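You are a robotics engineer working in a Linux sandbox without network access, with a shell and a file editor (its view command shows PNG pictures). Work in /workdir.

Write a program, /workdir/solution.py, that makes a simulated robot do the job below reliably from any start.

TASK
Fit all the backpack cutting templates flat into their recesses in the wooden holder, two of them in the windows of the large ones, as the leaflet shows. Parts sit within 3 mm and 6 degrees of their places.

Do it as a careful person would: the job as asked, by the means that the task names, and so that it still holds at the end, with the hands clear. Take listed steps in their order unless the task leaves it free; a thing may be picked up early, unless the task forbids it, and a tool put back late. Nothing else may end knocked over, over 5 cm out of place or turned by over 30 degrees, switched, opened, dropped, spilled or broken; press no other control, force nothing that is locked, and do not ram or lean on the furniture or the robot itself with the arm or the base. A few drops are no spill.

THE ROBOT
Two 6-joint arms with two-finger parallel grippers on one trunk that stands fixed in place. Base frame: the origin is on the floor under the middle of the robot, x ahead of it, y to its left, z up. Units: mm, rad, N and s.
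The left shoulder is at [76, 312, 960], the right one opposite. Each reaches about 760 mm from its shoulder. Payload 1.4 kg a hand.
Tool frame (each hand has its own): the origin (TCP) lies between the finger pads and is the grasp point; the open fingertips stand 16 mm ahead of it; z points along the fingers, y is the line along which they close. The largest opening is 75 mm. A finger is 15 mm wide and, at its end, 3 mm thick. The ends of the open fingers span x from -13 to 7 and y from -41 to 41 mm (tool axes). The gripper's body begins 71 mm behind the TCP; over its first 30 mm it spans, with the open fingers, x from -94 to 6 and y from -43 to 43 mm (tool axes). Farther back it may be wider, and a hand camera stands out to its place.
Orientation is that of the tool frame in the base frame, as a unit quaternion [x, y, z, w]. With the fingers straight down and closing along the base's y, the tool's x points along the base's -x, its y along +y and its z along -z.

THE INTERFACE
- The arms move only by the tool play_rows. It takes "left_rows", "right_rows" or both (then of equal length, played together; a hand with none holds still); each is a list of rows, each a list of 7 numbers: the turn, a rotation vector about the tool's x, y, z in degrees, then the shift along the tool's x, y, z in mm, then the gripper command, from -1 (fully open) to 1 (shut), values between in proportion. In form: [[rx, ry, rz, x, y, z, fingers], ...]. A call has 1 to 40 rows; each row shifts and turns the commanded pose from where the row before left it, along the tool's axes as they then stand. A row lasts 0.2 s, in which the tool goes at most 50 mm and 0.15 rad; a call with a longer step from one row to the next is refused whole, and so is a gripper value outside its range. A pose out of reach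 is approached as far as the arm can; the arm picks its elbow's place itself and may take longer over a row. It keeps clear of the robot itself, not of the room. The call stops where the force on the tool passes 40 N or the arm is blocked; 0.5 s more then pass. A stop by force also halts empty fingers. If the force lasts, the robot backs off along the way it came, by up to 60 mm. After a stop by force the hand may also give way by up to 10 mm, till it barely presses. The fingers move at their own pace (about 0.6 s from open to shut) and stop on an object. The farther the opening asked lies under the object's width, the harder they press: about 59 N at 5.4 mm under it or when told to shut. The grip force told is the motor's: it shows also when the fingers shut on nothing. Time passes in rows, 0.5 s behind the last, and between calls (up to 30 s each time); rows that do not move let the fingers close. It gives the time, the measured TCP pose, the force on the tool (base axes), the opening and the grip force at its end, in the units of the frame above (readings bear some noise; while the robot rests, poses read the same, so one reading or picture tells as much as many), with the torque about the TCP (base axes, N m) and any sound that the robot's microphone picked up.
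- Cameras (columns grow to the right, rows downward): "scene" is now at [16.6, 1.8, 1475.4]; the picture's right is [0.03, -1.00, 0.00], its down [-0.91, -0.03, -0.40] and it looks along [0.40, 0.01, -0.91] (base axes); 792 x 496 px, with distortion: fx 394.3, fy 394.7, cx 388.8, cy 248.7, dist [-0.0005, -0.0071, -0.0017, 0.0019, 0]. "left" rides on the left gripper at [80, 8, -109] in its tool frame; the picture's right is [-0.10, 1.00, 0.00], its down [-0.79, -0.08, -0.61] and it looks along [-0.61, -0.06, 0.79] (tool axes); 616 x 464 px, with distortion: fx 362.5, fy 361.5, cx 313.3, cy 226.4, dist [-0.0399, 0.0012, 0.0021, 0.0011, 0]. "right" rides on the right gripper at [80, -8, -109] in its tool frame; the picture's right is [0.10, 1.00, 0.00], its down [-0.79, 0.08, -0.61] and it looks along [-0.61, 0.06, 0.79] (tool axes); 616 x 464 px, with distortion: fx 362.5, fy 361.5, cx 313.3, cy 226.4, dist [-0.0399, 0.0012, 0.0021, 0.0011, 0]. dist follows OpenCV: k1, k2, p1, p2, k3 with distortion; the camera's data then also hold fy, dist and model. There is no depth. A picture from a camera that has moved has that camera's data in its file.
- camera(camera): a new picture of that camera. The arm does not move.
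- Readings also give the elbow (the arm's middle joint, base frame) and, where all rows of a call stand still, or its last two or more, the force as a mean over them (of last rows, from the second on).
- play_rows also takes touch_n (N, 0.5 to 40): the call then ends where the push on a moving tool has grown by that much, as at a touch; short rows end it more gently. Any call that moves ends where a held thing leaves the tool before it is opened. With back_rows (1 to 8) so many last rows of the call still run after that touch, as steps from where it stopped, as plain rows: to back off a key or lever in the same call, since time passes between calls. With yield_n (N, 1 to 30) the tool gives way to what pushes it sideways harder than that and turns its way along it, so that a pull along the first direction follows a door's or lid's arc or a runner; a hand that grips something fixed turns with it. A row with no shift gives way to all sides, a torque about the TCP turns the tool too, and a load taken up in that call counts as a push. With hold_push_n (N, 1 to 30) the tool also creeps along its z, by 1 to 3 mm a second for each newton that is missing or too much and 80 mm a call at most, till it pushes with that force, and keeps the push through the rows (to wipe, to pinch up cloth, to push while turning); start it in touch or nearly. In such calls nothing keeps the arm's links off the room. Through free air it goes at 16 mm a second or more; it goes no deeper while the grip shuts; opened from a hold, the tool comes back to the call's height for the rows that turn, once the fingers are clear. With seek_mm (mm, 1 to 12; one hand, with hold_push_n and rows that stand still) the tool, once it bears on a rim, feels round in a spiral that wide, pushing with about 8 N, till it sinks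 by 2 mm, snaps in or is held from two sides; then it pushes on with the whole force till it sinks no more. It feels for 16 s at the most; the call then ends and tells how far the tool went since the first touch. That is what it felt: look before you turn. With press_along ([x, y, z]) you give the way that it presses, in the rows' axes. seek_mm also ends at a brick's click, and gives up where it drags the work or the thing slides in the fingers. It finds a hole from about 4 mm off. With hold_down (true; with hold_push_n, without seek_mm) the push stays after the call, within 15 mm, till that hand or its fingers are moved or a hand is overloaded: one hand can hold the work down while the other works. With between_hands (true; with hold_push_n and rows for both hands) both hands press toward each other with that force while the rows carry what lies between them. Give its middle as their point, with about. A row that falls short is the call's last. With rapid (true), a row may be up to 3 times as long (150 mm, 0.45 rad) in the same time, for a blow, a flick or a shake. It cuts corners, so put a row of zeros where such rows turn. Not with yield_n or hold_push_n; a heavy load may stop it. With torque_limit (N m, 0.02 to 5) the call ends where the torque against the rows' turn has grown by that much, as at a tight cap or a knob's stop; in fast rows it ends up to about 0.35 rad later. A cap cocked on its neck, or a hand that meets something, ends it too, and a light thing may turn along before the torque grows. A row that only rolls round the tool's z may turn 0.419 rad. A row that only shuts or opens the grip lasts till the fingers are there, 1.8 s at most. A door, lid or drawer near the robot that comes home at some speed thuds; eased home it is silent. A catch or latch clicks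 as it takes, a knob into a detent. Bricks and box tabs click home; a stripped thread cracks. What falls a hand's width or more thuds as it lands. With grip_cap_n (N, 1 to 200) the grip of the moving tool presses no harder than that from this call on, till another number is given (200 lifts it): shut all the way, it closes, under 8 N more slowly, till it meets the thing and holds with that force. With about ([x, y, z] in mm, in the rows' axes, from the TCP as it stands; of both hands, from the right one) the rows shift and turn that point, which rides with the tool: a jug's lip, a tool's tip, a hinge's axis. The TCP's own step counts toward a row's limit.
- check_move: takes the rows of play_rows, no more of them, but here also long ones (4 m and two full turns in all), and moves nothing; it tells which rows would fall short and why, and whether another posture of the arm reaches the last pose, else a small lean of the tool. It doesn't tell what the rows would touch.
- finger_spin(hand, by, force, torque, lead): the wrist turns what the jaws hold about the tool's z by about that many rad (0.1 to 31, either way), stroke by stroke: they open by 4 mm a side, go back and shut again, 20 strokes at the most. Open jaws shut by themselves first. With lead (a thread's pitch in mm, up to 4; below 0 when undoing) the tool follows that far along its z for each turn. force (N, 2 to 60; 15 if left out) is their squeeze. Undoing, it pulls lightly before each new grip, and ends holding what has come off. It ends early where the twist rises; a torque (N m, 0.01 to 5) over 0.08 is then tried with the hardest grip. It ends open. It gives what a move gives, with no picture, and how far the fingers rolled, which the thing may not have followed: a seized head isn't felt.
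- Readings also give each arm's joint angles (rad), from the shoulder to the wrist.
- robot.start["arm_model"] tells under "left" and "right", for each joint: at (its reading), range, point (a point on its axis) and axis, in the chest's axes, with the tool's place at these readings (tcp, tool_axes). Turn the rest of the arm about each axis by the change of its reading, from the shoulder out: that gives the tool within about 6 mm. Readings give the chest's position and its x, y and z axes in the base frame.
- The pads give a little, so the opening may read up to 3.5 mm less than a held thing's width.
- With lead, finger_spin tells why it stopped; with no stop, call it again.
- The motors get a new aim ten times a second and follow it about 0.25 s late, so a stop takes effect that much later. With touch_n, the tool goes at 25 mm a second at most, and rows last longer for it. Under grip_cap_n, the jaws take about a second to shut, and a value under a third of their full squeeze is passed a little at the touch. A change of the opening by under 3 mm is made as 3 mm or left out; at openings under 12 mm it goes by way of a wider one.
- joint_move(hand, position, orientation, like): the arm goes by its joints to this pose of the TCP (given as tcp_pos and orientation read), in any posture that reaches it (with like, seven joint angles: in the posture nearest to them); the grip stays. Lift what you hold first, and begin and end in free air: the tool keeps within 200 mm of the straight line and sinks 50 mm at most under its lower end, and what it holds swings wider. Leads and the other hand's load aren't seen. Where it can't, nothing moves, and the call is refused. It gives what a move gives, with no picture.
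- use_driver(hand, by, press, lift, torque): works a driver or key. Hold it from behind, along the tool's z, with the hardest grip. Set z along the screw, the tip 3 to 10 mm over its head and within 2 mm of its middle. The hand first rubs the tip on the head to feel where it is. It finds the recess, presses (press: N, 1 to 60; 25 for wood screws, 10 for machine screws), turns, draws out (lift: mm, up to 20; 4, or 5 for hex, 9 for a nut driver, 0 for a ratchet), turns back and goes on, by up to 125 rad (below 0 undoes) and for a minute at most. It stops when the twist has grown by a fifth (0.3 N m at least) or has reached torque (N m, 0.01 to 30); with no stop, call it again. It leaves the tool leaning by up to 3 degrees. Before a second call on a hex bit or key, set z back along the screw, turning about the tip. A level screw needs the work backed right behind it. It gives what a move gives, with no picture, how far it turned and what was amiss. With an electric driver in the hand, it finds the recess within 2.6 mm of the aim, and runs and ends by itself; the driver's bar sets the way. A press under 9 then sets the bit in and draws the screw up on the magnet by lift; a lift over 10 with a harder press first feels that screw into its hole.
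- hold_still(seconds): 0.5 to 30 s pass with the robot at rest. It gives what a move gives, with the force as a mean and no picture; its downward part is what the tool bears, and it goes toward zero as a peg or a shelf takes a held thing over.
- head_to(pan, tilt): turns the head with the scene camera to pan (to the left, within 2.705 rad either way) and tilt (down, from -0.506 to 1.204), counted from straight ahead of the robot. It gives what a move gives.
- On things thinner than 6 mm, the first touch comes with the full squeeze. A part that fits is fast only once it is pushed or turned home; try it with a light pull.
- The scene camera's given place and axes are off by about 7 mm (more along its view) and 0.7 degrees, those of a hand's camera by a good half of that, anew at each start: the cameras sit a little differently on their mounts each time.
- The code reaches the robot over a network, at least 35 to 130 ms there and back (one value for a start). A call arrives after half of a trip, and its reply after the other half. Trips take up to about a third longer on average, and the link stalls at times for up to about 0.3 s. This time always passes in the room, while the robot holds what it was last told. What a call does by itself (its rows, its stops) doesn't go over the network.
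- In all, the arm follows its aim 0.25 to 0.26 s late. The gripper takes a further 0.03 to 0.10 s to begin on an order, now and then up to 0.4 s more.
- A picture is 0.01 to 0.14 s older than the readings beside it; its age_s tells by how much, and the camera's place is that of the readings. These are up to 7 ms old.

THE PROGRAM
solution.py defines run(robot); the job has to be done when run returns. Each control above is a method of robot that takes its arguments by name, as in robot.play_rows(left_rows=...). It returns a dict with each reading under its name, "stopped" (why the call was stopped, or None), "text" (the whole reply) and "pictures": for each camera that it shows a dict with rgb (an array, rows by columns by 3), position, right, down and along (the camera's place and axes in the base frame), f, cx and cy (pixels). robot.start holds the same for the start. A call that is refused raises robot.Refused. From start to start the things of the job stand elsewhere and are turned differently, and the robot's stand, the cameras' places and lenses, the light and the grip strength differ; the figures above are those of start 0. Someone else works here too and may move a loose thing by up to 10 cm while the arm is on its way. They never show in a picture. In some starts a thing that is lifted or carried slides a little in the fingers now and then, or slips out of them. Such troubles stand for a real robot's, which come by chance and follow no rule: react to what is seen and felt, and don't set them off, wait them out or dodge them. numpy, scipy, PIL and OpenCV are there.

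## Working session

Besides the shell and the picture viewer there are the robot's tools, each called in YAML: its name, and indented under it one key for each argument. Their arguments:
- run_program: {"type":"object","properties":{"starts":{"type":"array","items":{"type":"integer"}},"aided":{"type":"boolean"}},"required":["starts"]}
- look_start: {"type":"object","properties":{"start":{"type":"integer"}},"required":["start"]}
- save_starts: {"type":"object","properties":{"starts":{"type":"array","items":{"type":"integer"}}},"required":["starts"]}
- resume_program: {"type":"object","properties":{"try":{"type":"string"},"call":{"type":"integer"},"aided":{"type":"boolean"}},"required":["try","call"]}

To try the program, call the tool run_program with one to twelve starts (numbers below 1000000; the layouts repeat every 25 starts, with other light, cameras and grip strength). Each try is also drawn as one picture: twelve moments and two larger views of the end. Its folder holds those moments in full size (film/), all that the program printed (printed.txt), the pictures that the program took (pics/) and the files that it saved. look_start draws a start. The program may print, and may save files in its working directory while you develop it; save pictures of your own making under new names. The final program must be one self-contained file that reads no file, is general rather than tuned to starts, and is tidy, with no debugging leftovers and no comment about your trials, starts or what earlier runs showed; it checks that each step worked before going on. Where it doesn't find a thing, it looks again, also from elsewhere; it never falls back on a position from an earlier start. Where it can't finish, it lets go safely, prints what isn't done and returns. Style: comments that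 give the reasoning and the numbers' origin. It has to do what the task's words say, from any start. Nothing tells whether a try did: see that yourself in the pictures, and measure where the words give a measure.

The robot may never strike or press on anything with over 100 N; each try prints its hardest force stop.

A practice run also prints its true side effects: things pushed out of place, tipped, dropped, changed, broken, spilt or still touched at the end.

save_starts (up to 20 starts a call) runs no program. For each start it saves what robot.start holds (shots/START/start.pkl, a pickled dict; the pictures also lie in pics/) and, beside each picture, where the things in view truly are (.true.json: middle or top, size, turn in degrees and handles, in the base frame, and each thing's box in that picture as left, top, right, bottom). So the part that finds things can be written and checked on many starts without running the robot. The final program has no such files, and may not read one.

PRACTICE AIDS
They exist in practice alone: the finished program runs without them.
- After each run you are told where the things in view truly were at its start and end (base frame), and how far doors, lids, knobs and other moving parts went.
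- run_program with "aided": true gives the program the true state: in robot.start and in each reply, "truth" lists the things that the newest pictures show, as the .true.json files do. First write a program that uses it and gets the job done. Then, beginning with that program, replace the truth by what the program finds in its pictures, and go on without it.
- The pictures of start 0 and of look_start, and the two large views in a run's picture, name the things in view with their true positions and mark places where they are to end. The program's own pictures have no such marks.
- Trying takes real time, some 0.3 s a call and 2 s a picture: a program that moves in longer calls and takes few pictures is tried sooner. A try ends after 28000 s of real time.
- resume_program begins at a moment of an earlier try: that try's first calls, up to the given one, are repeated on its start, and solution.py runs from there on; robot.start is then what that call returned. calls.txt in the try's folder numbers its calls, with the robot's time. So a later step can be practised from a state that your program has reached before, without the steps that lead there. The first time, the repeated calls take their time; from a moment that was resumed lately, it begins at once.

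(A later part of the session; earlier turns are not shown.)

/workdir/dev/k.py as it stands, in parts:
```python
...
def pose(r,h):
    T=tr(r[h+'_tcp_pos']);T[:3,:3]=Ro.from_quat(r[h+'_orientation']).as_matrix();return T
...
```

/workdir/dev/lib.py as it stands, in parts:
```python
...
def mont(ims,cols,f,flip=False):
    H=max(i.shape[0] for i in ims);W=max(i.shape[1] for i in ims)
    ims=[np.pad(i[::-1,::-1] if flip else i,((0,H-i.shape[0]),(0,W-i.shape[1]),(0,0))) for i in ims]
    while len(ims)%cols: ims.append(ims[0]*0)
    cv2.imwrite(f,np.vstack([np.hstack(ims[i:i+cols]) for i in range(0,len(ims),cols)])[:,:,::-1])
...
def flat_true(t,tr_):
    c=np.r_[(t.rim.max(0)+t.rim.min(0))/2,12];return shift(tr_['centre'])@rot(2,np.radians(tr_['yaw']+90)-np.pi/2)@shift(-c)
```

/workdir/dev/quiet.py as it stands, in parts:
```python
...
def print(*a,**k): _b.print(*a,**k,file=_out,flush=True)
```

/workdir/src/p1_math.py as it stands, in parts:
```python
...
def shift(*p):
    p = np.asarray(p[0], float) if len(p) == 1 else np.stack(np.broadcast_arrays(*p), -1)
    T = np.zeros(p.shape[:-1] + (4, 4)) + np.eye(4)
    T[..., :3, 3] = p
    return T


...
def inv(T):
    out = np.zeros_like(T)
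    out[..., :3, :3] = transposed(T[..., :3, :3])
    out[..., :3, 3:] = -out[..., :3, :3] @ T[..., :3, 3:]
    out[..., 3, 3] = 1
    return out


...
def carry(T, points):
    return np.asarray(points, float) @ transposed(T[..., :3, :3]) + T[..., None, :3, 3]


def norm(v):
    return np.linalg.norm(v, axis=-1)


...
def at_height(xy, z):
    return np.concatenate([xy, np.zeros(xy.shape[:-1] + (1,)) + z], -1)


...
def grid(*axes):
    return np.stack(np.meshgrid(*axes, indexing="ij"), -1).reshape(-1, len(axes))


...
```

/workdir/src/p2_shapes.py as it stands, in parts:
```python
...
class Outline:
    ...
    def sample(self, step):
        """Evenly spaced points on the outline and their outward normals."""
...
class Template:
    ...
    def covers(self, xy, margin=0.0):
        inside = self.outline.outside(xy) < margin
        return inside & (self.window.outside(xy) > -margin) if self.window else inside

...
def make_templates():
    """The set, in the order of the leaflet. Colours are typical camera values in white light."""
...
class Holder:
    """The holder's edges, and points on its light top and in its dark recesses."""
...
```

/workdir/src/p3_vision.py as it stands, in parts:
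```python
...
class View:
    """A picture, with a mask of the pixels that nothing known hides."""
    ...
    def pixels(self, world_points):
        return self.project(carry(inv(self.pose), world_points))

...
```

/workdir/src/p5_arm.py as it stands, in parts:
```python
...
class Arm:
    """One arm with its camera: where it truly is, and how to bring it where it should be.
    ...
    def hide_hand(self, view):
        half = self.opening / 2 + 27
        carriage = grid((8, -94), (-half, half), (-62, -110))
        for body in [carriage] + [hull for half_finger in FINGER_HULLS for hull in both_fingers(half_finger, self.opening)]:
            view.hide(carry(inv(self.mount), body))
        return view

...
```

run_program:
  starts: [12,13,14,16,17,18,19,20,21,22,23,24]
  aided: true

```text
start 12: the program ran to its end; ended at 77 s after 44 calls; force stops 0; side effects: none; picture: runs/013_start12/film.png
truly, at the start (base frame, mm): back panel template middle [564.0, 142.0, 780.0], turned 90.0 degrees; front panel template middle [564.0, -322.0, 780.0], turned -96.0 degrees; left gusset template middle [569.0, -408.0, 780.0], turned 90.0 degrees; right gusset template middle [567.0, 228.0, 780.0], turned -85.0 degrees; left strap template middle [586.0, 384.0, 762.0], turned 166.0 degrees; right strap template middle [565.0, -468.0, 780.0], turned 90.0 degrees; bag floor template middle [450.0, 245.0, 780.0], turned 90.0 degrees; side pocket template middle [399.0, -263.0, 776.0], turned 137.0 degrees; handle template middle [667.0, 165.0, 762.0], turned -10.0 degrees; front pocket template middle [450.0, -390.0, 780.0], turned 180.0 degrees; lash patch template middle [480.0, -507.0, 760.0], turned 155.0 degrees
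truly, at the end (base frame, mm): back panel template middle [564.0, 142.0, 780.0], turned 90.0 degrees; front panel template middle [564.0, -322.0, 780.0], turned -96.0 degrees; left gusset template middle [569.0, -408.0, 780.0], turned 90.0 degrees; right gusset template middle [567.0, 228.0, 780.0], turned -85.0 degrees; left strap template middle [586.0, 384.0, 762.0], turned 166.0 degrees; right strap template middle [565.0, -468.0, 780.0], turned 90.0 degrees; bag floor template middle [450.0, 245.0, 780.0], turned 90.0 degrees; side pocket template middle [399.0, -263.0, 776.0], turned 137.0 degrees; handle template middle [667.0, 165.0, 762.0], turned -10.0 degrees; front pocket template middle [450.0, -390.0, 780.0], turned 180.0 degrees; lash patch template middle [480.0, -507.0, 760.0], turned 155.0 degrees

start 13: the program ran to its end; ended at 77 s after 44 calls; force stops 0; side effects: none; picture: runs/013_start13/film.png
truly, at the start (base frame, mm): back panel template middle [564.0, 192.0, 780.0], turned 90.0 degrees; front panel template middle [564.0, -272.0, 780.0], turned -96.0 degrees; left gusset template middle [569.0, -358.0, 780.0], turned 90.0 degrees; right gusset template middle [567.0, 278.0, 780.0], turned -85.0 degrees; left strap template middle [587.0, 409.0, 762.0], turned 138.0 degrees; right strap template middle [518.0, -450.0, 777.0], turned -153.0 degrees; bag floor template middle [457.0, 304.0, 780.0], turned 163.0 degrees; side pocket template middle [384.0, -276.0, 769.0], turned -171.0 degrees; handle template middle [455.0, 168.0, 780.0], turned -179.0 degrees; front pocket template middle [450.0, -340.0, 780.0], turned 180.0 degrees; lash patch template middle [411.0, -472.0, 760.0], turned -175.0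 degrees
truly, at the end (base frame, mm): back panel template middle [564.0, 192.0, 780.0], turned 90.0 degrees; front panel template middle [564.0, -272.0, 780.0], turned -96.0 degrees; left gusset template middle [569.0, -358.0, 780.0], turned 90.0 degrees; right gusset template middle [567.0, 278.0, 780.0], turned -85.0 degrees; left strap template middle [587.0, 409.0, 762.0], turned 138.0 degrees; right strap template middle [518.0, -450.0, 777.0], turned -153.0 degrees; bag floor template middle [457.0, 304.0, 780.0], turned 163.0 degrees; side pocket template middle [384.0, -276.0, 769.0], turned -171.0 degrees; handle template middle [455.0, 168.0, 780.0], turned -179.0 degrees; front pocket template middle [450.0, -340.0, 780.0], turned 180.0 degrees; lash patch template middle [411.0, -472.0, 760.0], turned -175.0 degrees

start 14: the program ran to its end; ended at 78 s after 44 calls; force stops 0; side effects: none; picture: runs/013_start14/film.png
truly, at the start (base frame, mm): back panel template middle [564.0, 192.0, 780.0], turned 90.0 degrees; front panel template middle [564.0, -272.0, 780.0], turned -96.0 degrees; left gusset template middle [569.0, -358.0, 780.0], turned 90.0 degrees; right gusset template middle [619.0, 278.0, 780.0], turned 88.0 degrees; left strap template middle [488.0, 368.0, 777.0], turned 154.0 degrees; right strap template middle [565.0, -418.0, 780.0], turned 90.0 degrees; bag floor template middle [408.0, 311.0, 780.0], turned -70.0 degrees; side pocket template middle [450.0, -265.0, 780.0], turned 0.0 degrees; handle template middle [672.0, 221.0, 762.0], turned -161.0 degrees; front pocket template middle [474.0, -351.0, 780.0], turned 6.0 degrees; lash patch template middle [452.0, -412.0, 780.0], turned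 -60.0 degrees
truly, at the end (base frame, mm): back panel template middle [564.0, 192.0, 780.0], turned 90.0 degrees; front panel template middle [564.0, -272.0, 780.0], turned -96.0 degrees; left gusset template middle [569.0, -358.0, 780.0], turned 90.0 degrees; right gusset template middle [619.0, 278.0, 780.0], turned 88.0 degrees; left strap template middle [488.0, 368.0, 777.0], turned 154.0 degrees; right strap template middle [565.0, -418.0, 780.0], turned 90.0 degrees; bag floor template middle [408.0, 311.0, 780.0], turned -70.0 degrees; side pocket template middle [450.0, -265.0, 780.0], turned 0.0 degrees; handle template middle [672.0, 221.0, 762.0], turned -161.0 degrees; front pocket template middle [474.0, -351.0, 780.0], turned 6.0 degrees; lash patch template middle [452.0, -412.0, 780.0], turned -60.0 degrees

start 16: the program ran to its end; ended at 80 s after 44 calls; force stops 0; side effects: none; picture: runs/013_start16/film.png
truly, at the start (base frame, mm): back panel template middle [514.0, 242.0, 780.0], turned 90.0 degrees; front panel template middle [514.0, -222.0, 780.0], turned -96.0 degrees; left gusset template middle [519.0, -308.0, 780.0], turned 90.0 degrees; right gusset template middle [517.0, 328.0, 780.0], turned -85.0 degrees; left strap template middle [550.0, 422.0, 776.0], turned 167.0 degrees; right strap template middle [515.0, -368.0, 780.0], turned 90.0 degrees; bag floor template middle [400.0, 345.0, 780.0], turned 90.0 degrees; side pocket template middle [400.0, -215.0, 780.0], turned 0.0 degrees; handle template middle [374.0, 253.0, 780.0], turned 117.0 degrees; front pocket template middle [364.0, -281.0, 780.0], turned -104.0 degrees; lash patch template middle [361.0, -372.0, 780.0], turned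 -13.0 degrees; template holder middle [482.0, 10.0, 777.0], turned -90.0 degrees; grey project board middle [468.0, 10.0, 759.0], turned -90.0 degrees
truly, at the end (base frame, mm): back panel template middle [514.0, 242.0, 780.0], turned 90.0 degrees; front panel template middle [514.0, -222.0, 780.0], turned -96.0 degrees; left gusset template middle [519.0, -308.0, 780.0], turned 90.0 degrees; right gusset template middle [517.0, 328.0, 780.0], turned -85.0 degrees; left strap template middle [550.0, 422.0, 776.0], turned 167.0 degrees; right strap template middle [515.0, -368.0, 780.0], turned 90.0 degrees; bag floor template middle [400.0, 345.0, 780.0], turned 90.0 degrees; side pocket template middle [400.0, -215.0, 780.0], turned 0.0 degrees; handle template middle [374.0, 253.0, 780.0], turned 117.0 degrees; front pocket template middle [364.0, -281.0, 780.0], turned -104.0 degrees; lash patch template middle [361.0, -372.0, 780.0], turned -13.0 degrees

start 17: the program ran to its end; ended at 75 s after 44 calls; force stops 0; side effects: none; picture: runs/013_start17/film.png
truly, at the start (base frame, mm): back panel template middle [564.0, 192.0, 780.0], turned 90.0 degrees; front panel template middle [564.0, -272.0, 780.0], turned -96.0 degrees; left gusset template middle [547.0, -356.0, 780.0], turned -78.0 degrees; right gusset template middle [567.0, 278.0, 780.0], turned -85.0 degrees; left strap template middle [645.0, 378.0, 762.0], turned 24.0 degrees; right strap template middle [542.0, -467.0, 762.0], turned 91.0 degrees; bag floor template middle [463.0, 305.0, 780.0], turned -13.0 degrees; side pocket template middle [450.0, -265.0, 780.0], turned 0.0 degrees; handle template middle [444.0, 226.0, 780.0], turned 54.0 degrees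; front pocket template middle [450.0, -340.0, 780.0], turned 180.0 degrees; lash patch template middle [415.0, -412.0, 780.0], turned 18.0 degrees; template holder middle [532.0, -40.0, 777.0], turned -90.0 degrees; grey project board middle [518.0, -40.0, 759.0], turned -90.0 degrees; leaflet middle [731.0, -75.0, 883.0], turned -90.0 degrees
truly, at the end (base frame, mm): back panel template middle [564.0, 192.0, 780.0], turned 90.0 degrees; front panel template middle [564.0, -272.0, 780.0], turned -96.0 degrees; left gusset template middle [547.0, -356.0, 780.0], turned -78.0 degrees; right gusset template middle [567.0, 278.0, 780.0], turned -85.0 degrees; left strap template middle [645.0, 378.0, 762.0], turned 24.0 degrees; right strap template middle [542.0, -467.0, 762.0], turned 91.0 degrees; bag floor template middle [463.0, 305.0, 780.0], turned -13.0 degrees; side pocket template middle [450.0, -265.0, 780.0], turned 0.0 degrees; handle template middle [444.0, 226.0, 780.0], turned 54.0 degrees; front pocket template middle [450.0, -340.0, 780.0], turned 180.0 degrees; lash patch template middle [415.0, -412.0, 780.0], turned 18.0 degrees

start 18: the program ran to its end; ended at 77 s after 44 calls; force stops 0; side effects: none; picture: runs/013_start18/film.png
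truly, at the start (base frame, mm): back panel template middle [564.0, 242.0, 780.0], turned 90.0 degrees; front panel template middle [564.0, -222.0, 780.0], turned -96.0 degrees; left gusset template middle [569.0, -308.0, 780.0], turned 90.0 degrees; right gusset template middle [567.0, 328.0, 780.0], turned -85.0 degrees; left strap template middle [524.0, 465.0, 762.0], turned 70.0 degrees; right strap template middle [573.0, -380.0, 780.0], turned -98.0 degrees; bag floor template middle [450.0, 345.0, 780.0], turned 90.0 degrees; side pocket template middle [450.0, -215.0, 780.0], turned 0.0 degrees; handle template middle [431.0, 218.0, 780.0], turned -171.0 degrees; front pocket template middle [418.0, -286.0, 780.0], turned -14.0 degrees; lash patch template middle [382.0, -341.0, 760.0], turned -73.0 degrees
truly, at the end (base frame, mm): back panel template middle [564.0, 242.0, 780.0], turned 90.0 degrees; front panel template middle [564.0, -222.0, 780.0], turned -96.0 degrees; left gusset template middle [569.0, -308.0, 780.0], turned 90.0 degrees; right gusset template middle [567.0, 328.0, 780.0], turned -85.0 degrees; left strap template middle [524.0, 465.0, 762.0], turned 70.0 degrees; right strap template middle [573.0, -380.0, 780.0], turned -98.0 degrees; bag floor template middle [450.0, 345.0, 780.0], turned 90.0 degrees; side pocket template middle [450.0, -215.0, 780.0], turned 0.0 degrees; handle template middle [431.0, 218.0, 780.0], turned -171.0 degrees; front pocket template middle [418.0, -286.0, 780.0], turned -14.0 degrees; lash patch template middle [382.0, -341.0, 760.0], turned -73.0 degrees

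start 19: the program ran to its end; ended at 78 s after 44 calls; force stops 0; side effects: none; picture: runs/013_start19/film.png
truly, at the start (base frame, mm): back panel template middle [514.0, 292.0, 780.0], turned 90.0 degrees; front panel template middle [514.0, -172.0, 780.0], turned -96.0 degrees; left gusset template middle [519.0, -258.0, 780.0], turned 90.0 degrees; right gusset template middle [517.0, 378.0, 780.0], turned -85.0 degrees; left strap template middle [409.0, 496.0, 762.0], turned -126.0 degrees; right strap template middle [515.0, -318.0, 780.0], turned 90.0 degrees; bag floor template middle [395.0, 380.0, 780.0], turned 141.0 degrees; side pocket template middle [400.0, -165.0, 780.0], turned 0.0 degrees; handle template middle [406.0, 305.0, 780.0], turned -10.0 degrees; front pocket template middle [414.0, -226.0, 780.0], turned 170.0 degrees; lash patch template middle [416.0, -366.0, 760.0], turned -168.0 degrees; template holder middle [482.0, 60.0, 777.0], turned -90.0 degrees; grey project board middle [468.0, 60.0, 759.0], turned -90.0 degrees; leaflet middle [681.0, 25.0, 883.0], turned -90.0 degrees
truly, at the end (base frame, mm): back panel template middle [514.0, 292.0, 780.0], turned 90.0 degrees; front panel template middle [514.0, -172.0, 780.0], turned -96.0 degrees; left gusset template middle [519.0, -258.0, 780.0], turned 90.0 degrees; right gusset template middle [517.0, 378.0, 780.0], turned -85.0 degrees; left strap template middle [409.0, 496.0, 762.0], turned -126.0 degrees; right strap template middle [515.0, -318.0, 780.0], turned 90.0 degrees; bag floor template middle [395.0, 380.0, 780.0], turned 141.0 degrees; side pocket template middle [400.0, -165.0, 780.0], turned 0.0 degrees; handle template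 middle [406.0, 305.0, 780.0], turned -10.0 degrees; front pocket template middle [414.0, -226.0, 780.0], turned 170.0 degrees; lash patch template middle [416.0, -366.0, 760.0], turned -168.0 degrees

start 20: the program ran to its end; ended at 78 s after 44 calls; force stops 0; side effects: none; picture: runs/013_start20/film.png
truly, at the start (base frame, mm): back panel template middle [514.0, 242.0, 780.0], turned 90.0 degrees; front panel template middle [514.0, -222.0, 780.0], turned -96.0 degrees; left gusset template middle [519.0, -308.0, 780.0], turned 90.0 degrees; right gusset template middle [517.0, 328.0, 780.0], turned -85.0 degrees; left strap template middle [527.0, 442.0, 762.0], turned -58.0 degrees; right strap template middle [519.0, -388.0, 780.0], turned 13.0 degrees; bag floor template middle [400.0, 345.0, 780.0], turned 90.0 degrees; side pocket template middle [347.0, -186.0, 773.0], turned -50.0 degrees; handle template middle [330.0, 234.0, 759.0], turned -95.0 degrees; front pocket template middle [364.0, -268.0, 780.0], turned -49.0 degrees; lash patch template middle [365.0, -388.0, 780.0], turned 82.0 degrees; template holder middle [482.0, 10.0, 777.0], turned -90.0 degrees; grey project board middle [468.0, 10.0, 759.0], turned -90.0 degrees; leaflet middle [681.0, -25.0, 883.0], turned -90.0 degrees
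truly, at the end (base frame, mm): back panel template middle [514.0, 242.0, 780.0], turned 90.0 degrees; front panel template middle [514.0, -222.0, 780.0], turned -96.0 degrees; left gusset template middle [519.0, -308.0, 780.0], turned 90.0 degrees; right gusset template middle [517.0, 328.0, 780.0], turned -85.0 degrees; left strap template middle [527.0, 442.0, 762.0], turned -58.0 degrees; right strap template middle [519.0, -388.0, 780.0], turned 13.0 degrees; bag floor template middle [400.0, 345.0, 780.0], turned 90.0 degrees; side pocket template middle [347.0, -186.0, 773.0], turned -50.0 degrees; handle template middle [330.0, 234.0, 759.0], turned -95.0 degrees; front pocket template middle [364.0, -268.0, 780.0], turned -49.0 degrees; lash patch template middle [365.0, -388.0, 780.0], turned 82.0 degrees

start 21: the program ran to its end; ended at 75 s after 44 calls; force stops 0; side effects: none; picture: runs/013_start21/film.png
truly, at the start (base frame, mm): back panel template middle [514.0, 292.0, 780.0], turned 90.0 degrees; front panel template middle [514.0, -172.0, 780.0], turned -96.0 degrees; left gusset template middle [519.0, -258.0, 780.0], turned 90.0 degrees; right gusset template middle [505.0, 380.0, 780.0], turned 100.0 degrees; left strap template middle [491.0, 492.0, 773.0], turned -170.0 degrees; right strap template middle [489.0, -312.0, 780.0], turned 96.0 degrees; bag floor template middle [400.0, 395.0, 780.0], turned 90.0 degrees; side pocket template middle [396.0, -174.0, 780.0], turned 126.0 degrees; handle template middle [335.0, 314.0, 762.0], turned 87.0 degrees; front pocket template middle [400.0, -240.0, 780.0], turned 180.0 degrees; lash patch template middle [402.0, -312.0, 780.0], turned -60.0 degrees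; template holder middle [482.0, 60.0, 777.0], turned -90.0 degrees; grey project board middle [468.0, 60.0, 759.0], turned -90.0 degrees; leaflet middle [681.0, 25.0, 883.0], turned -90.0 degrees
truly, at the end (base frame, mm): back panel template middle [514.0, 292.0, 780.0], turned 90.0 degrees; front panel template middle [514.0, -172.0, 780.0], turned -96.0 degrees; left gusset template middle [519.0, -258.0, 780.0], turned 90.0 degrees; right gusset template middle [505.0, 380.0, 780.0], turned 100.0 degrees; left strap template middle [491.0, 492.0, 773.0], turned -170.0 degrees; right strap template middle [489.0, -312.0, 780.0], turned 96.0 degrees; bag floor template middle [400.0, 395.0, 780.0], turned 90.0 degrees; side pocket template middle [396.0, -174.0, 780.0], turned 126.0 degrees; handle template middle [335.0, 314.0, 762.0], turned 87.0 degrees; front pocket template middle [400.0, -240.0, 780.0], turned 180.0 degrees; lash patch template middle [402.0, -312.0, 780.0], turned -60.0 degrees

start 22: the program ran to its end; ended at 77 s after 44 calls; force stops 0; side effects: none; picture: runs/013_start22/film.png
truly, at the start (base frame, mm): back panel template middle [464.0, 92.0, 780.0], turned 90.0 degrees; front panel template middle [464.0, -372.0, 780.0], turned -96.0 degrees; left gusset template middle [469.0, -458.0, 780.0], turned 90.0 degrees; right gusset template middle [513.0, 210.0, 780.0], turned -62.0 degrees; left strap template middle [332.0, 313.0, 756.0], turned -82.0 degrees; right strap template middle [465.0, -518.0, 780.0], turned 90.0 degrees; bag floor template middle [350.0, 195.0, 780.0], turned 90.0 degrees; side pocket template middle [350.0, -365.0, 780.0], turned 0.0 degrees; handle template middle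 [356.0, 105.0, 780.0], turned -10.0 degrees; front pocket template middle [350.0, -440.0, 780.0], turned 180.0 degrees; lash patch template middle [372.0, -553.0, 770.0], turned 179.0 degrees; template holder middle [432.0, -140.0, 777.0], turned -90.0 degrees; grey project board middle [418.0, -140.0, 759.0], turned -90.0 degrees; leaflet middle [631.0, -175.0, 883.0], turned -90.0 degrees
truly, at the end (base frame, mm): back panel template middle [464.0, 92.0, 780.0], turned 90.0 degrees; front panel template middle [464.0, -372.0, 780.0], turned -96.0 degrees; left gusset template middle [469.0, -458.0, 780.0], turned 90.0 degrees; right gusset template middle [513.0, 210.0, 780.0], turned -62.0 degrees; left strap template middle [332.0, 313.0, 756.0], turned -82.0 degrees; right strap template middle [465.0, -518.0, 780.0], turned 90.0 degrees; bag floor template middle [350.0, 195.0, 780.0], turned 90.0 degrees; side pocket template middle [350.0, -365.0, 780.0], turned 0.0 degrees; handle template middle [356.0, 105.0, 780.0], turned -10.0 degrees; front pocket template middle [350.0, -440.0, 780.0], turned 180.0 degrees; lash patch template middle [372.0, -553.0, 770.0], turned 179.0 degrees

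start 23: the program ran to its end; ended at 77 s after 44 calls; force stops 0; side effects: none; picture: runs/013_start23/film.png
truly, at the start (base frame, mm): back panel template middle [514.0, 292.0, 780.0], turned 90.0 degrees; front panel template middle [514.0, -172.0, 780.0], turned -96.0 degrees; left gusset template middle [519.0, -258.0, 780.0], turned 90.0 degrees; right gusset template middle [517.0, 378.0, 780.0], turned -85.0 degrees; left strap template middle [537.0, 508.0, 762.0], turned 131.0 degrees; right strap template middle [515.0, -318.0, 780.0], turned 90.0 degrees; bag floor template middle [369.0, 402.0, 780.0], turned 122.0 degrees; side pocket template middle [400.0, -165.0, 780.0], turned 0.0 degrees; handle template middle [360.0, 267.0, 780.0], turned -72.0 degrees; front pocket template middle [400.0, -240.0, 780.0], turned 180.0 degrees; lash patch template middle [340.0, -343.0, 767.0], turned -26.0 degrees; template holder middle [482.0, 60.0, 777.0], turned -90.0 degrees; grey project board middle [468.0, 60.0, 759.0], turned -90.0 degrees
truly, at the end (base frame, mm): back panel template middle [514.0, 292.0, 780.0], turned 90.0 degrees; front panel template middle [514.0, -172.0, 780.0], turned -96.0 degrees; left gusset template middle [519.0, -258.0, 780.0], turned 90.0 degrees; right gusset template middle [517.0, 378.0, 780.0], turned -85.0 degrees; left strap template middle [537.0, 508.0, 762.0], turned 131.0 degrees; right strap template middle [515.0, -318.0, 780.0], turned 90.0 degrees; bag floor template middle [369.0, 402.0, 780.0], turned 122.0 degrees; side pocket template middle [400.0, -165.0, 780.0], turned 0.0 degrees; handle template middle [360.0, 267.0, 780.0], turned -72.0 degrees; front pocket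 template middle [400.0, -240.0, 780.0], turned 180.0 degrees; lash patch template middle [340.0, -343.0, 767.0], turned -26.0 degrees

start 24: the program ran to its end; ended at 77 s after 44 calls; force stops 0; side effects: none; picture: runs/013_start24/film.png
truly, at the start (base frame, mm): back panel template middle [514.0, 242.0, 780.0], turned 90.0 degrees; front panel template middle [514.0, -222.0, 780.0], turned -96.0 degrees; left gusset template middle [519.0, -308.0, 780.0], turned 90.0 degrees; right gusset template middle [517.0, 328.0, 780.0], turned -85.0 degrees; left strap template middle [525.0, 471.0, 762.0], turned 145.0 degrees; right strap template middle [515.0, -368.0, 780.0], turned 90.0 degrees; bag floor template middle [400.0, 345.0, 780.0], turned 90.0 degrees; side pocket template middle [384.0, -213.0, 780.0], turned -7.0 degrees; handle template middle [367.0, 244.0, 780.0], turned 139.0 degrees; front pocket template middle [333.0, -279.0, 762.0], turned -89.0 degrees; lash patch template middle [394.0, -425.0, 760.0], turned 173.0 degrees; template holder middle [482.0, 10.0, 777.0], turned -90.0 degrees; grey project board middle [468.0, 10.0, 759.0], turned -90.0 degrees
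truly, at the end (base frame, mm): back panel template middle [514.0, 242.0, 780.0], turned 90.0 degrees; front panel template middle [514.0, -222.0, 780.0], turned -96.0 degrees; left gusset template middle [519.0, -308.0, 780.0], turned 90.0 degrees; right gusset template middle [517.0, 328.0, 780.0], turned -85.0 degrees; left strap template middle [525.0, 471.0, 762.0], turned 145.0 degrees; right strap template middle [515.0, -368.0, 780.0], turned 90.0 degrees; bag floor template middle [400.0, 345.0, 780.0], turned 90.0 degrees; side pocket template middle [384.0, -213.0, 780.0], turned -7.0 degrees; handle template middle [367.0, 244.0, 780.0], turned 139.0 degrees; front pocket template middle [333.0, -279.0, 762.0], turned -89.0 degrees; lash patch template middle [394.0, -425.0, 760.0], turned 173.0 degrees
```

```bash
cd /workdir; cat > dev/data.py <<'E'
from lib import *
def load(s):
    log=pickle.load(open(glob.glob(f'/workdir/runs/01[23]_start{s}/log.pkl')[0],'rb'));return log
def view_of(e):
    v=View(e['pic']);v.pose=e['pose']
    if e['h']:
        a=Arm.__new__(Arm);a.opening=e['opening'];a.mount=e['mount'];a.hide_hand(v)
    return v
STARTS=[s for s in range(25) if s!=15]
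E
cat > dev/w1.py <<'E'
from data import *
TS=make_templates();N={t.name:t for t in TS}
out=[]
for s,n in [(12,'handle'),(14,'handle'),(21,'handle'),(8,'handle'),(20,'handle'),(9,'handle'),(4,'lash patch'),(18,'lash patch'),(9,'lash patch'),(2,'left strap'),(19,'left strap'),(5,'right strap'),(22,'left strap'),(9,'side pocket'),(12,'side pocket'),(4,'right gusset'),(14,'left strap'),(2,'right strap'),(13,'right strap'),(22,'lash patch')]:
    log=load(s);e=[e for e in log if e.get('name')==n][0];v=view_of(e)
    q=[q for q in log[0]['truth'] if q['name'].startswith(n)][0]
    c=v.pixels(carry(inv(log[0]['W2T']),[q['centre']]))[0].astype(int);x0,y0=np.clip(c-100,0,[416,264])
    im=cv2.resize(v.rgb[y0:y0+200,x0:x0+200][::-1,::-1],None,fx=1.5,fy=1.5);cv2.putText(im,f'{s} {n}',(3,14),0,.5,(255,0,0));out.append(im)
mont(out,5,'v/a.png');print(q)
E
cd dev; python w1.py; mv v/a.png ../v/ 2>/dev/null; cd ..; python dev/w1.py; cat runs/013_start*/out.txt | grep holder | sort -k2 -n | head -5
```

```text
{'name': 'lash patch template', 'centre': [372.0, -553.0, 770.0], 'size': [34.0, 34.0, 24.0], 'yaw': 179.0, 'tilt': 53, 'foot_top_z': [749.0, 791.0]}
{'name': 'lash patch template', 'centre': [372.0, -553.0, 770.0], 'size': [34.0, 34.0, 24.0], 'yaw': 179.0, 'tilt': 53, 'foot_top_z': [749.0, 791.0]}
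  holder 0.66 [ 1.73 -1.57 -3.14  0.45  0.16 -0.32]
  holder 0.69 [ 0.99 -1.01  2.37  0.03 -0.11  0.07]
  holder 0.7 [ 1.43  0.51 -2.57  0.34  0.14 -0.23]
  holder 0.71 [ 0.68 -0.45 -3.83  0.36  0.13 -0.2 ]
  holder 0.73 [-0.66 -0.91 -2.78 -0.04  0.05  0.09]
```

View /workdir/v/a.png

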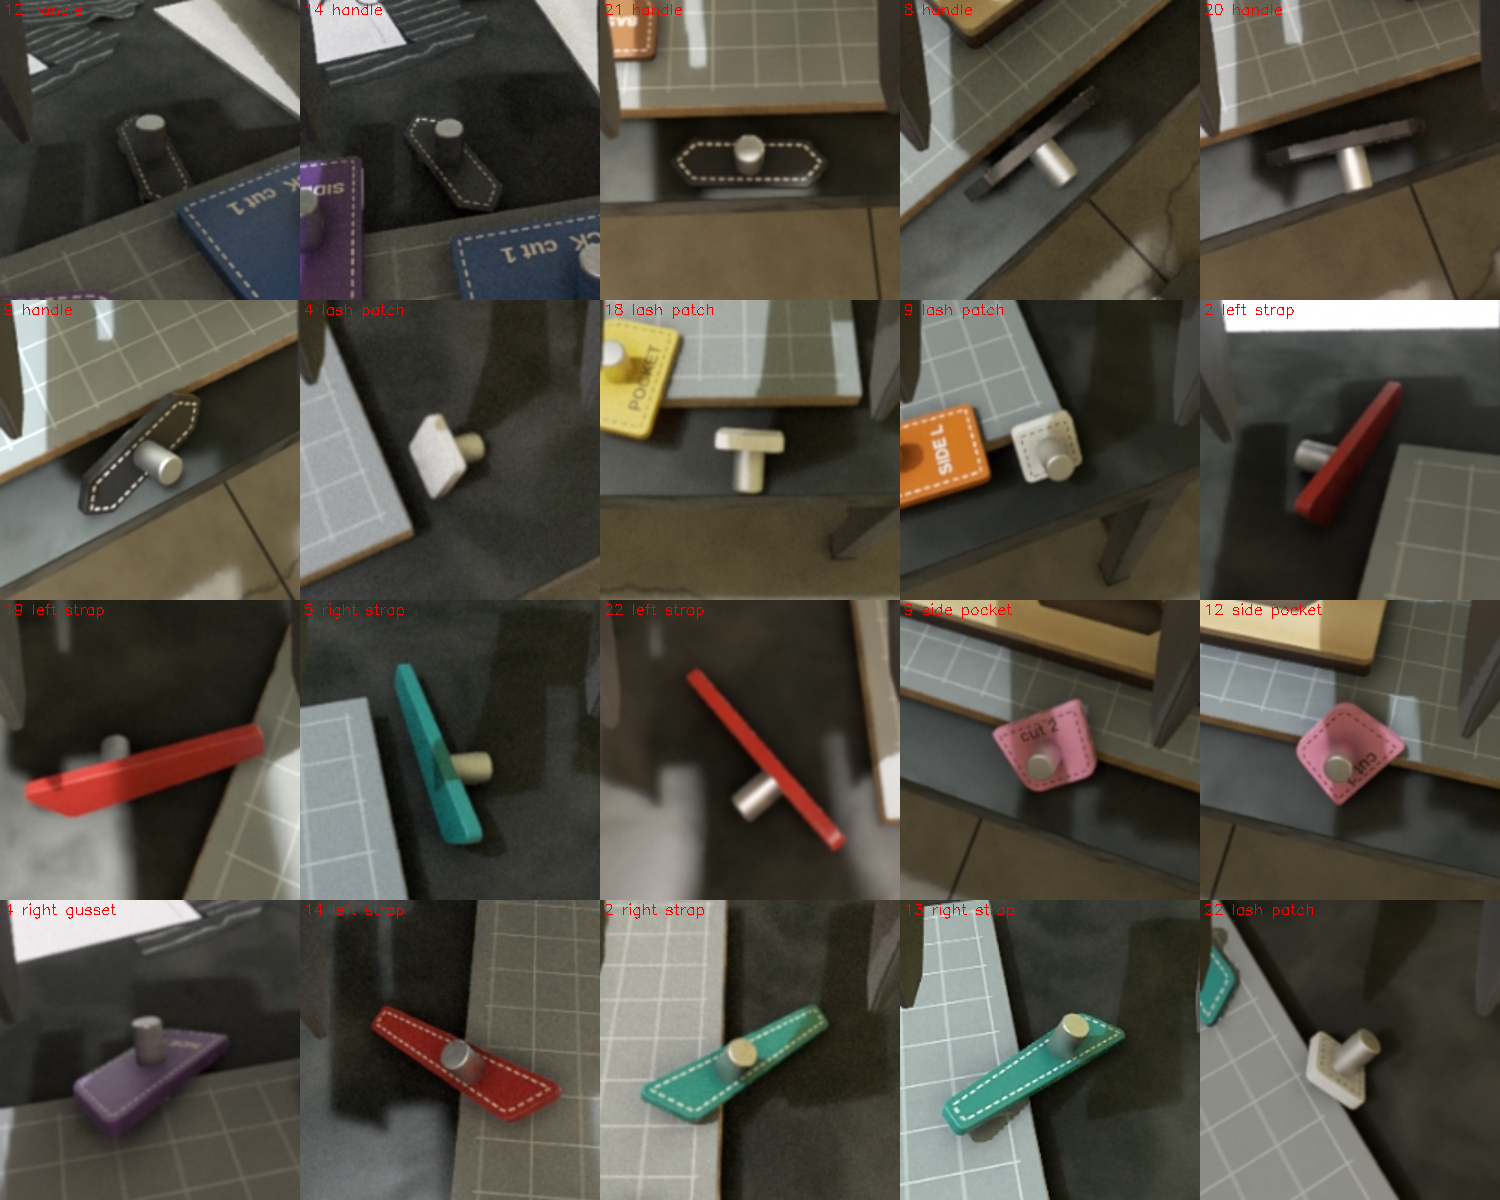

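```bash
cd /workdir; cat > dev/w2.py <<'E'
from data import *
# colours of the parts (log chroma) over all centred views, from truth for flat parts
TS=make_templates();N={t.name:t for t in TS};C={n:[] for n in N}
for s in STARTS:
    log=load(s);T2W=inv(log[0]['W2T'])
    for e in log:
        if e['tag']!='part': continue
        t=N[e['name']];q=[q for q in log[0]['truth'] if q['name'].startswith(t.name)][0]
        if q.get('tilt',0)>3: continue
        v=view_of(e);P=T2W@flat_true(t,q);xy=t.face[t.covers(t.face,-5)&(norm(t.face)>9)]
        c=sample(v.log,v.pixels(carry(P,at_height(xy,6))));C[t.name].append(np.median(c,0))
B=np.array([[1,-1,0],[1,1,-2]])/np.array([[2**.5],[6**.5]])
for n,c in C.items():
    c=np.array(c);ch=c@B.T;a=np.degrees(np.arctan2(ch[:,1],ch[:,0]));m=np.median(c,0)
    print(n,len(c),(np.exp(m)-30).round(),'hue',np.percentile(a,[0,10,50,90,100]).round(),'sat',np.percentile(norm(ch),[0,10,50,90,100]),'grey',np.percentile(np.exp(c.mean(1))-30,[0,50,100]).round())
E
python dev/w2.py
```

```text
front panel 24 [ 72. 129.  79.] hue [143. 150. 159. 164. 169.] sat [0.23 0.33 0.35 0.37 0.38] grey [ 75.  90. 108.]
back panel 24 [54. 68. 89.] hue [-122. -121. -118. -116. -112.] sat [0.17 0.18 0.22 0.27 0.35] grey [ 55.  69. 116.]
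lash patch 12 [175. 172. 149.] hue [ 66.  69.  75. 145. 155.] sat [0.02 0.02 0.09 0.15 0.22] grey [125. 169. 205.]
front pocket 24 [204. 181.  52.] hue [81. 83. 84. 86. 86.] sat [0.5  0.64 0.82 0.93 1.04] grey [ 96. 125. 171.]
left gusset 24 [213. 130.  46.] hue [66. 68. 69. 71. 72.] sat [0.58 0.65 0.83 0.92 0.99] grey [ 91. 112. 151.]
right gusset 23 [80. 58. 79.] hue [-65. -44. -25. -13. -10.] sat [0.11 0.15 0.16 0.19 0.2 ] grey [64. 72. 95.]
left strap 17 [119.  45.  34.] hue [34. 36. 39. 40. 42.] sat [0.48 0.5  0.65 0.73 0.76] grey [46. 62. 99.]
right strap 17 [ 48. 147. 134.] hue [-159. -156. -154. -152. -150.] sat [0.49 0.58 0.62 0.68 0.69] grey [ 79.  99. 128.]
handle 21 [77. 75. 69.] hue [-130.  -29.   71.   82.  158.] sat [0.01 0.03 0.06 0.12 0.14] grey [31. 73. 93.]
side pocket 16 [150.  87.  86.] hue [ 8. 19. 29. 35. 36.] sat [0.2  0.22 0.33 0.4  0.43] grey [ 83. 104. 191.]
bag floor 24 [133.  94.  67.] hue [53. 56. 60. 64. 67.] sat [0.17 0.2  0.35 0.45 0.49] grey [ 61.  94. 141.]
```

```bash
cd /workdir; cat > dev/w3.py <<'E'
from data import *
TS=make_templates();N={t.name:t for t in TS};H=Holder(TS);C={n:[] for n in N}
B=np.array([[1,-1,0],[1,1,-2]])/np.array([[2**.5],[6**.5]])
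for s in STARTS:
    log=load(s);T2W=inv(log[0]['W2T']);H.pose=log[0]['holder'];board=H.pose@shift(0,-14,-18)
    g=grid(np.arange(-450,451,6.),np.arange(-140,141,6.));g=g[np.abs(g[:,0])>185];W=carry(board,at_height(g,0))
    for e in log:
        if e['tag']!='part': continue
        v=view_of(e);uv=v.pixels(W);ok=sample(v.free,uv)>.99;cast=np.median(sample(v.log,uv[ok])@B.T,0)
        for t in TS:
            q=[q for q in log[0]['truth'] if q['name'].startswith(t.name)][0]
            if q.get('tilt',0)>3: continue
            P=T2W@flat_true(t,q);xy=t.face[t.covers(t.face,-4)&(norm(t.face)>9)];uv=v.pixels(carry(P,at_height(xy,6)))
            if sample(v.free,uv).mean()<.95: continue
            c=np.median(sample(v.log,uv),0);C[t.name].append(np.r_[c@B.T-cast,c.mean()])
for n,c in C.items():
    c=np.array(c);ch=c[:,:2];a=np.degrees(np.arctan2(ch[:,1],ch[:,0]));m=np.median(ch,0);a=(a-np.degrees(np.arctan2(m[1],m[0]))+180)%360-180
    print(n,len(c),m,'hue',np.degrees(np.arctan2(m[1],m[0])).round(),np.percentile(a,[0,5,95,100]).round(),'sat',np.percentile(norm(ch),[0,5,50,95,100]),'grey',np.percentile(np.exp(c[:,2])-30,[0,50,100]).round())
E
python dev/w3.py
```

```text
front panel 53 [-0.3   0.04] hue 173.0 [-13.  -8.   5.   6.] sat [0.2  0.29 0.31 0.33 0.34] grey [ 76.  97. 128.]
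back panel 33 [-0.08 -0.18] hue -114.0 [-5. -4.  4.  6.] sat [0.16 0.16 0.19 0.45 0.5 ] grey [ 56.  73. 136.]
lash patch 30 [0.02 0.01] hue 36.0 [-124. -112.   31.   33.] sat [0.01 0.01 0.03 0.1  0.13] grey [105. 184. 234.]
front pocket 55 [0.08 0.73] hue 83.0 [-5. -4.  1.  1.] sat [0.28 0.33 0.74 0.87 0.92] grey [ 69. 136. 206.]
left gusset 80 [0.31 0.64] hue 65.0 [-7. -5.  5. 10.] sat [0.45 0.53 0.71 0.87 0.9 ] grey [ 56. 110. 161.]
right gusset 82 [ 0.18 -0.13] hue -35.0 [-23. -20.   7.  15.] sat [0.1  0.14 0.23 0.34 0.36] grey [ 64.  94. 185.]
left strap 31 [0.53 0.38] hue 36.0 [-7. -5.  2.  3.] sat [0.42 0.48 0.65 0.8  0.82] grey [ 46.  76. 130.]
right strap 64 [-0.48 -0.26] hue -151.0 [-21. -16.   3.   6.] sat [0.18 0.26 0.55 0.64 0.66] grey [ 52.  89. 132.]
handle 37 [0.02 0.04] hue 64.0 [-169. -158.   14.   17.] sat [0.01 0.01 0.05 0.11 0.13] grey [ 31.  74. 115.]
side pocket 37 [0.21 0.01] hue 3.0 [-24. -17.  15.  17.] sat [0.1  0.12 0.21 0.33 0.33] grey [ 77. 176. 220.]
bag floor 41 [0.17 0.24] hue 54.0 [-9. -4.  6.  6.] sat [0.15 0.18 0.3  0.44 0.47] grey [ 61. 118. 190.]
```

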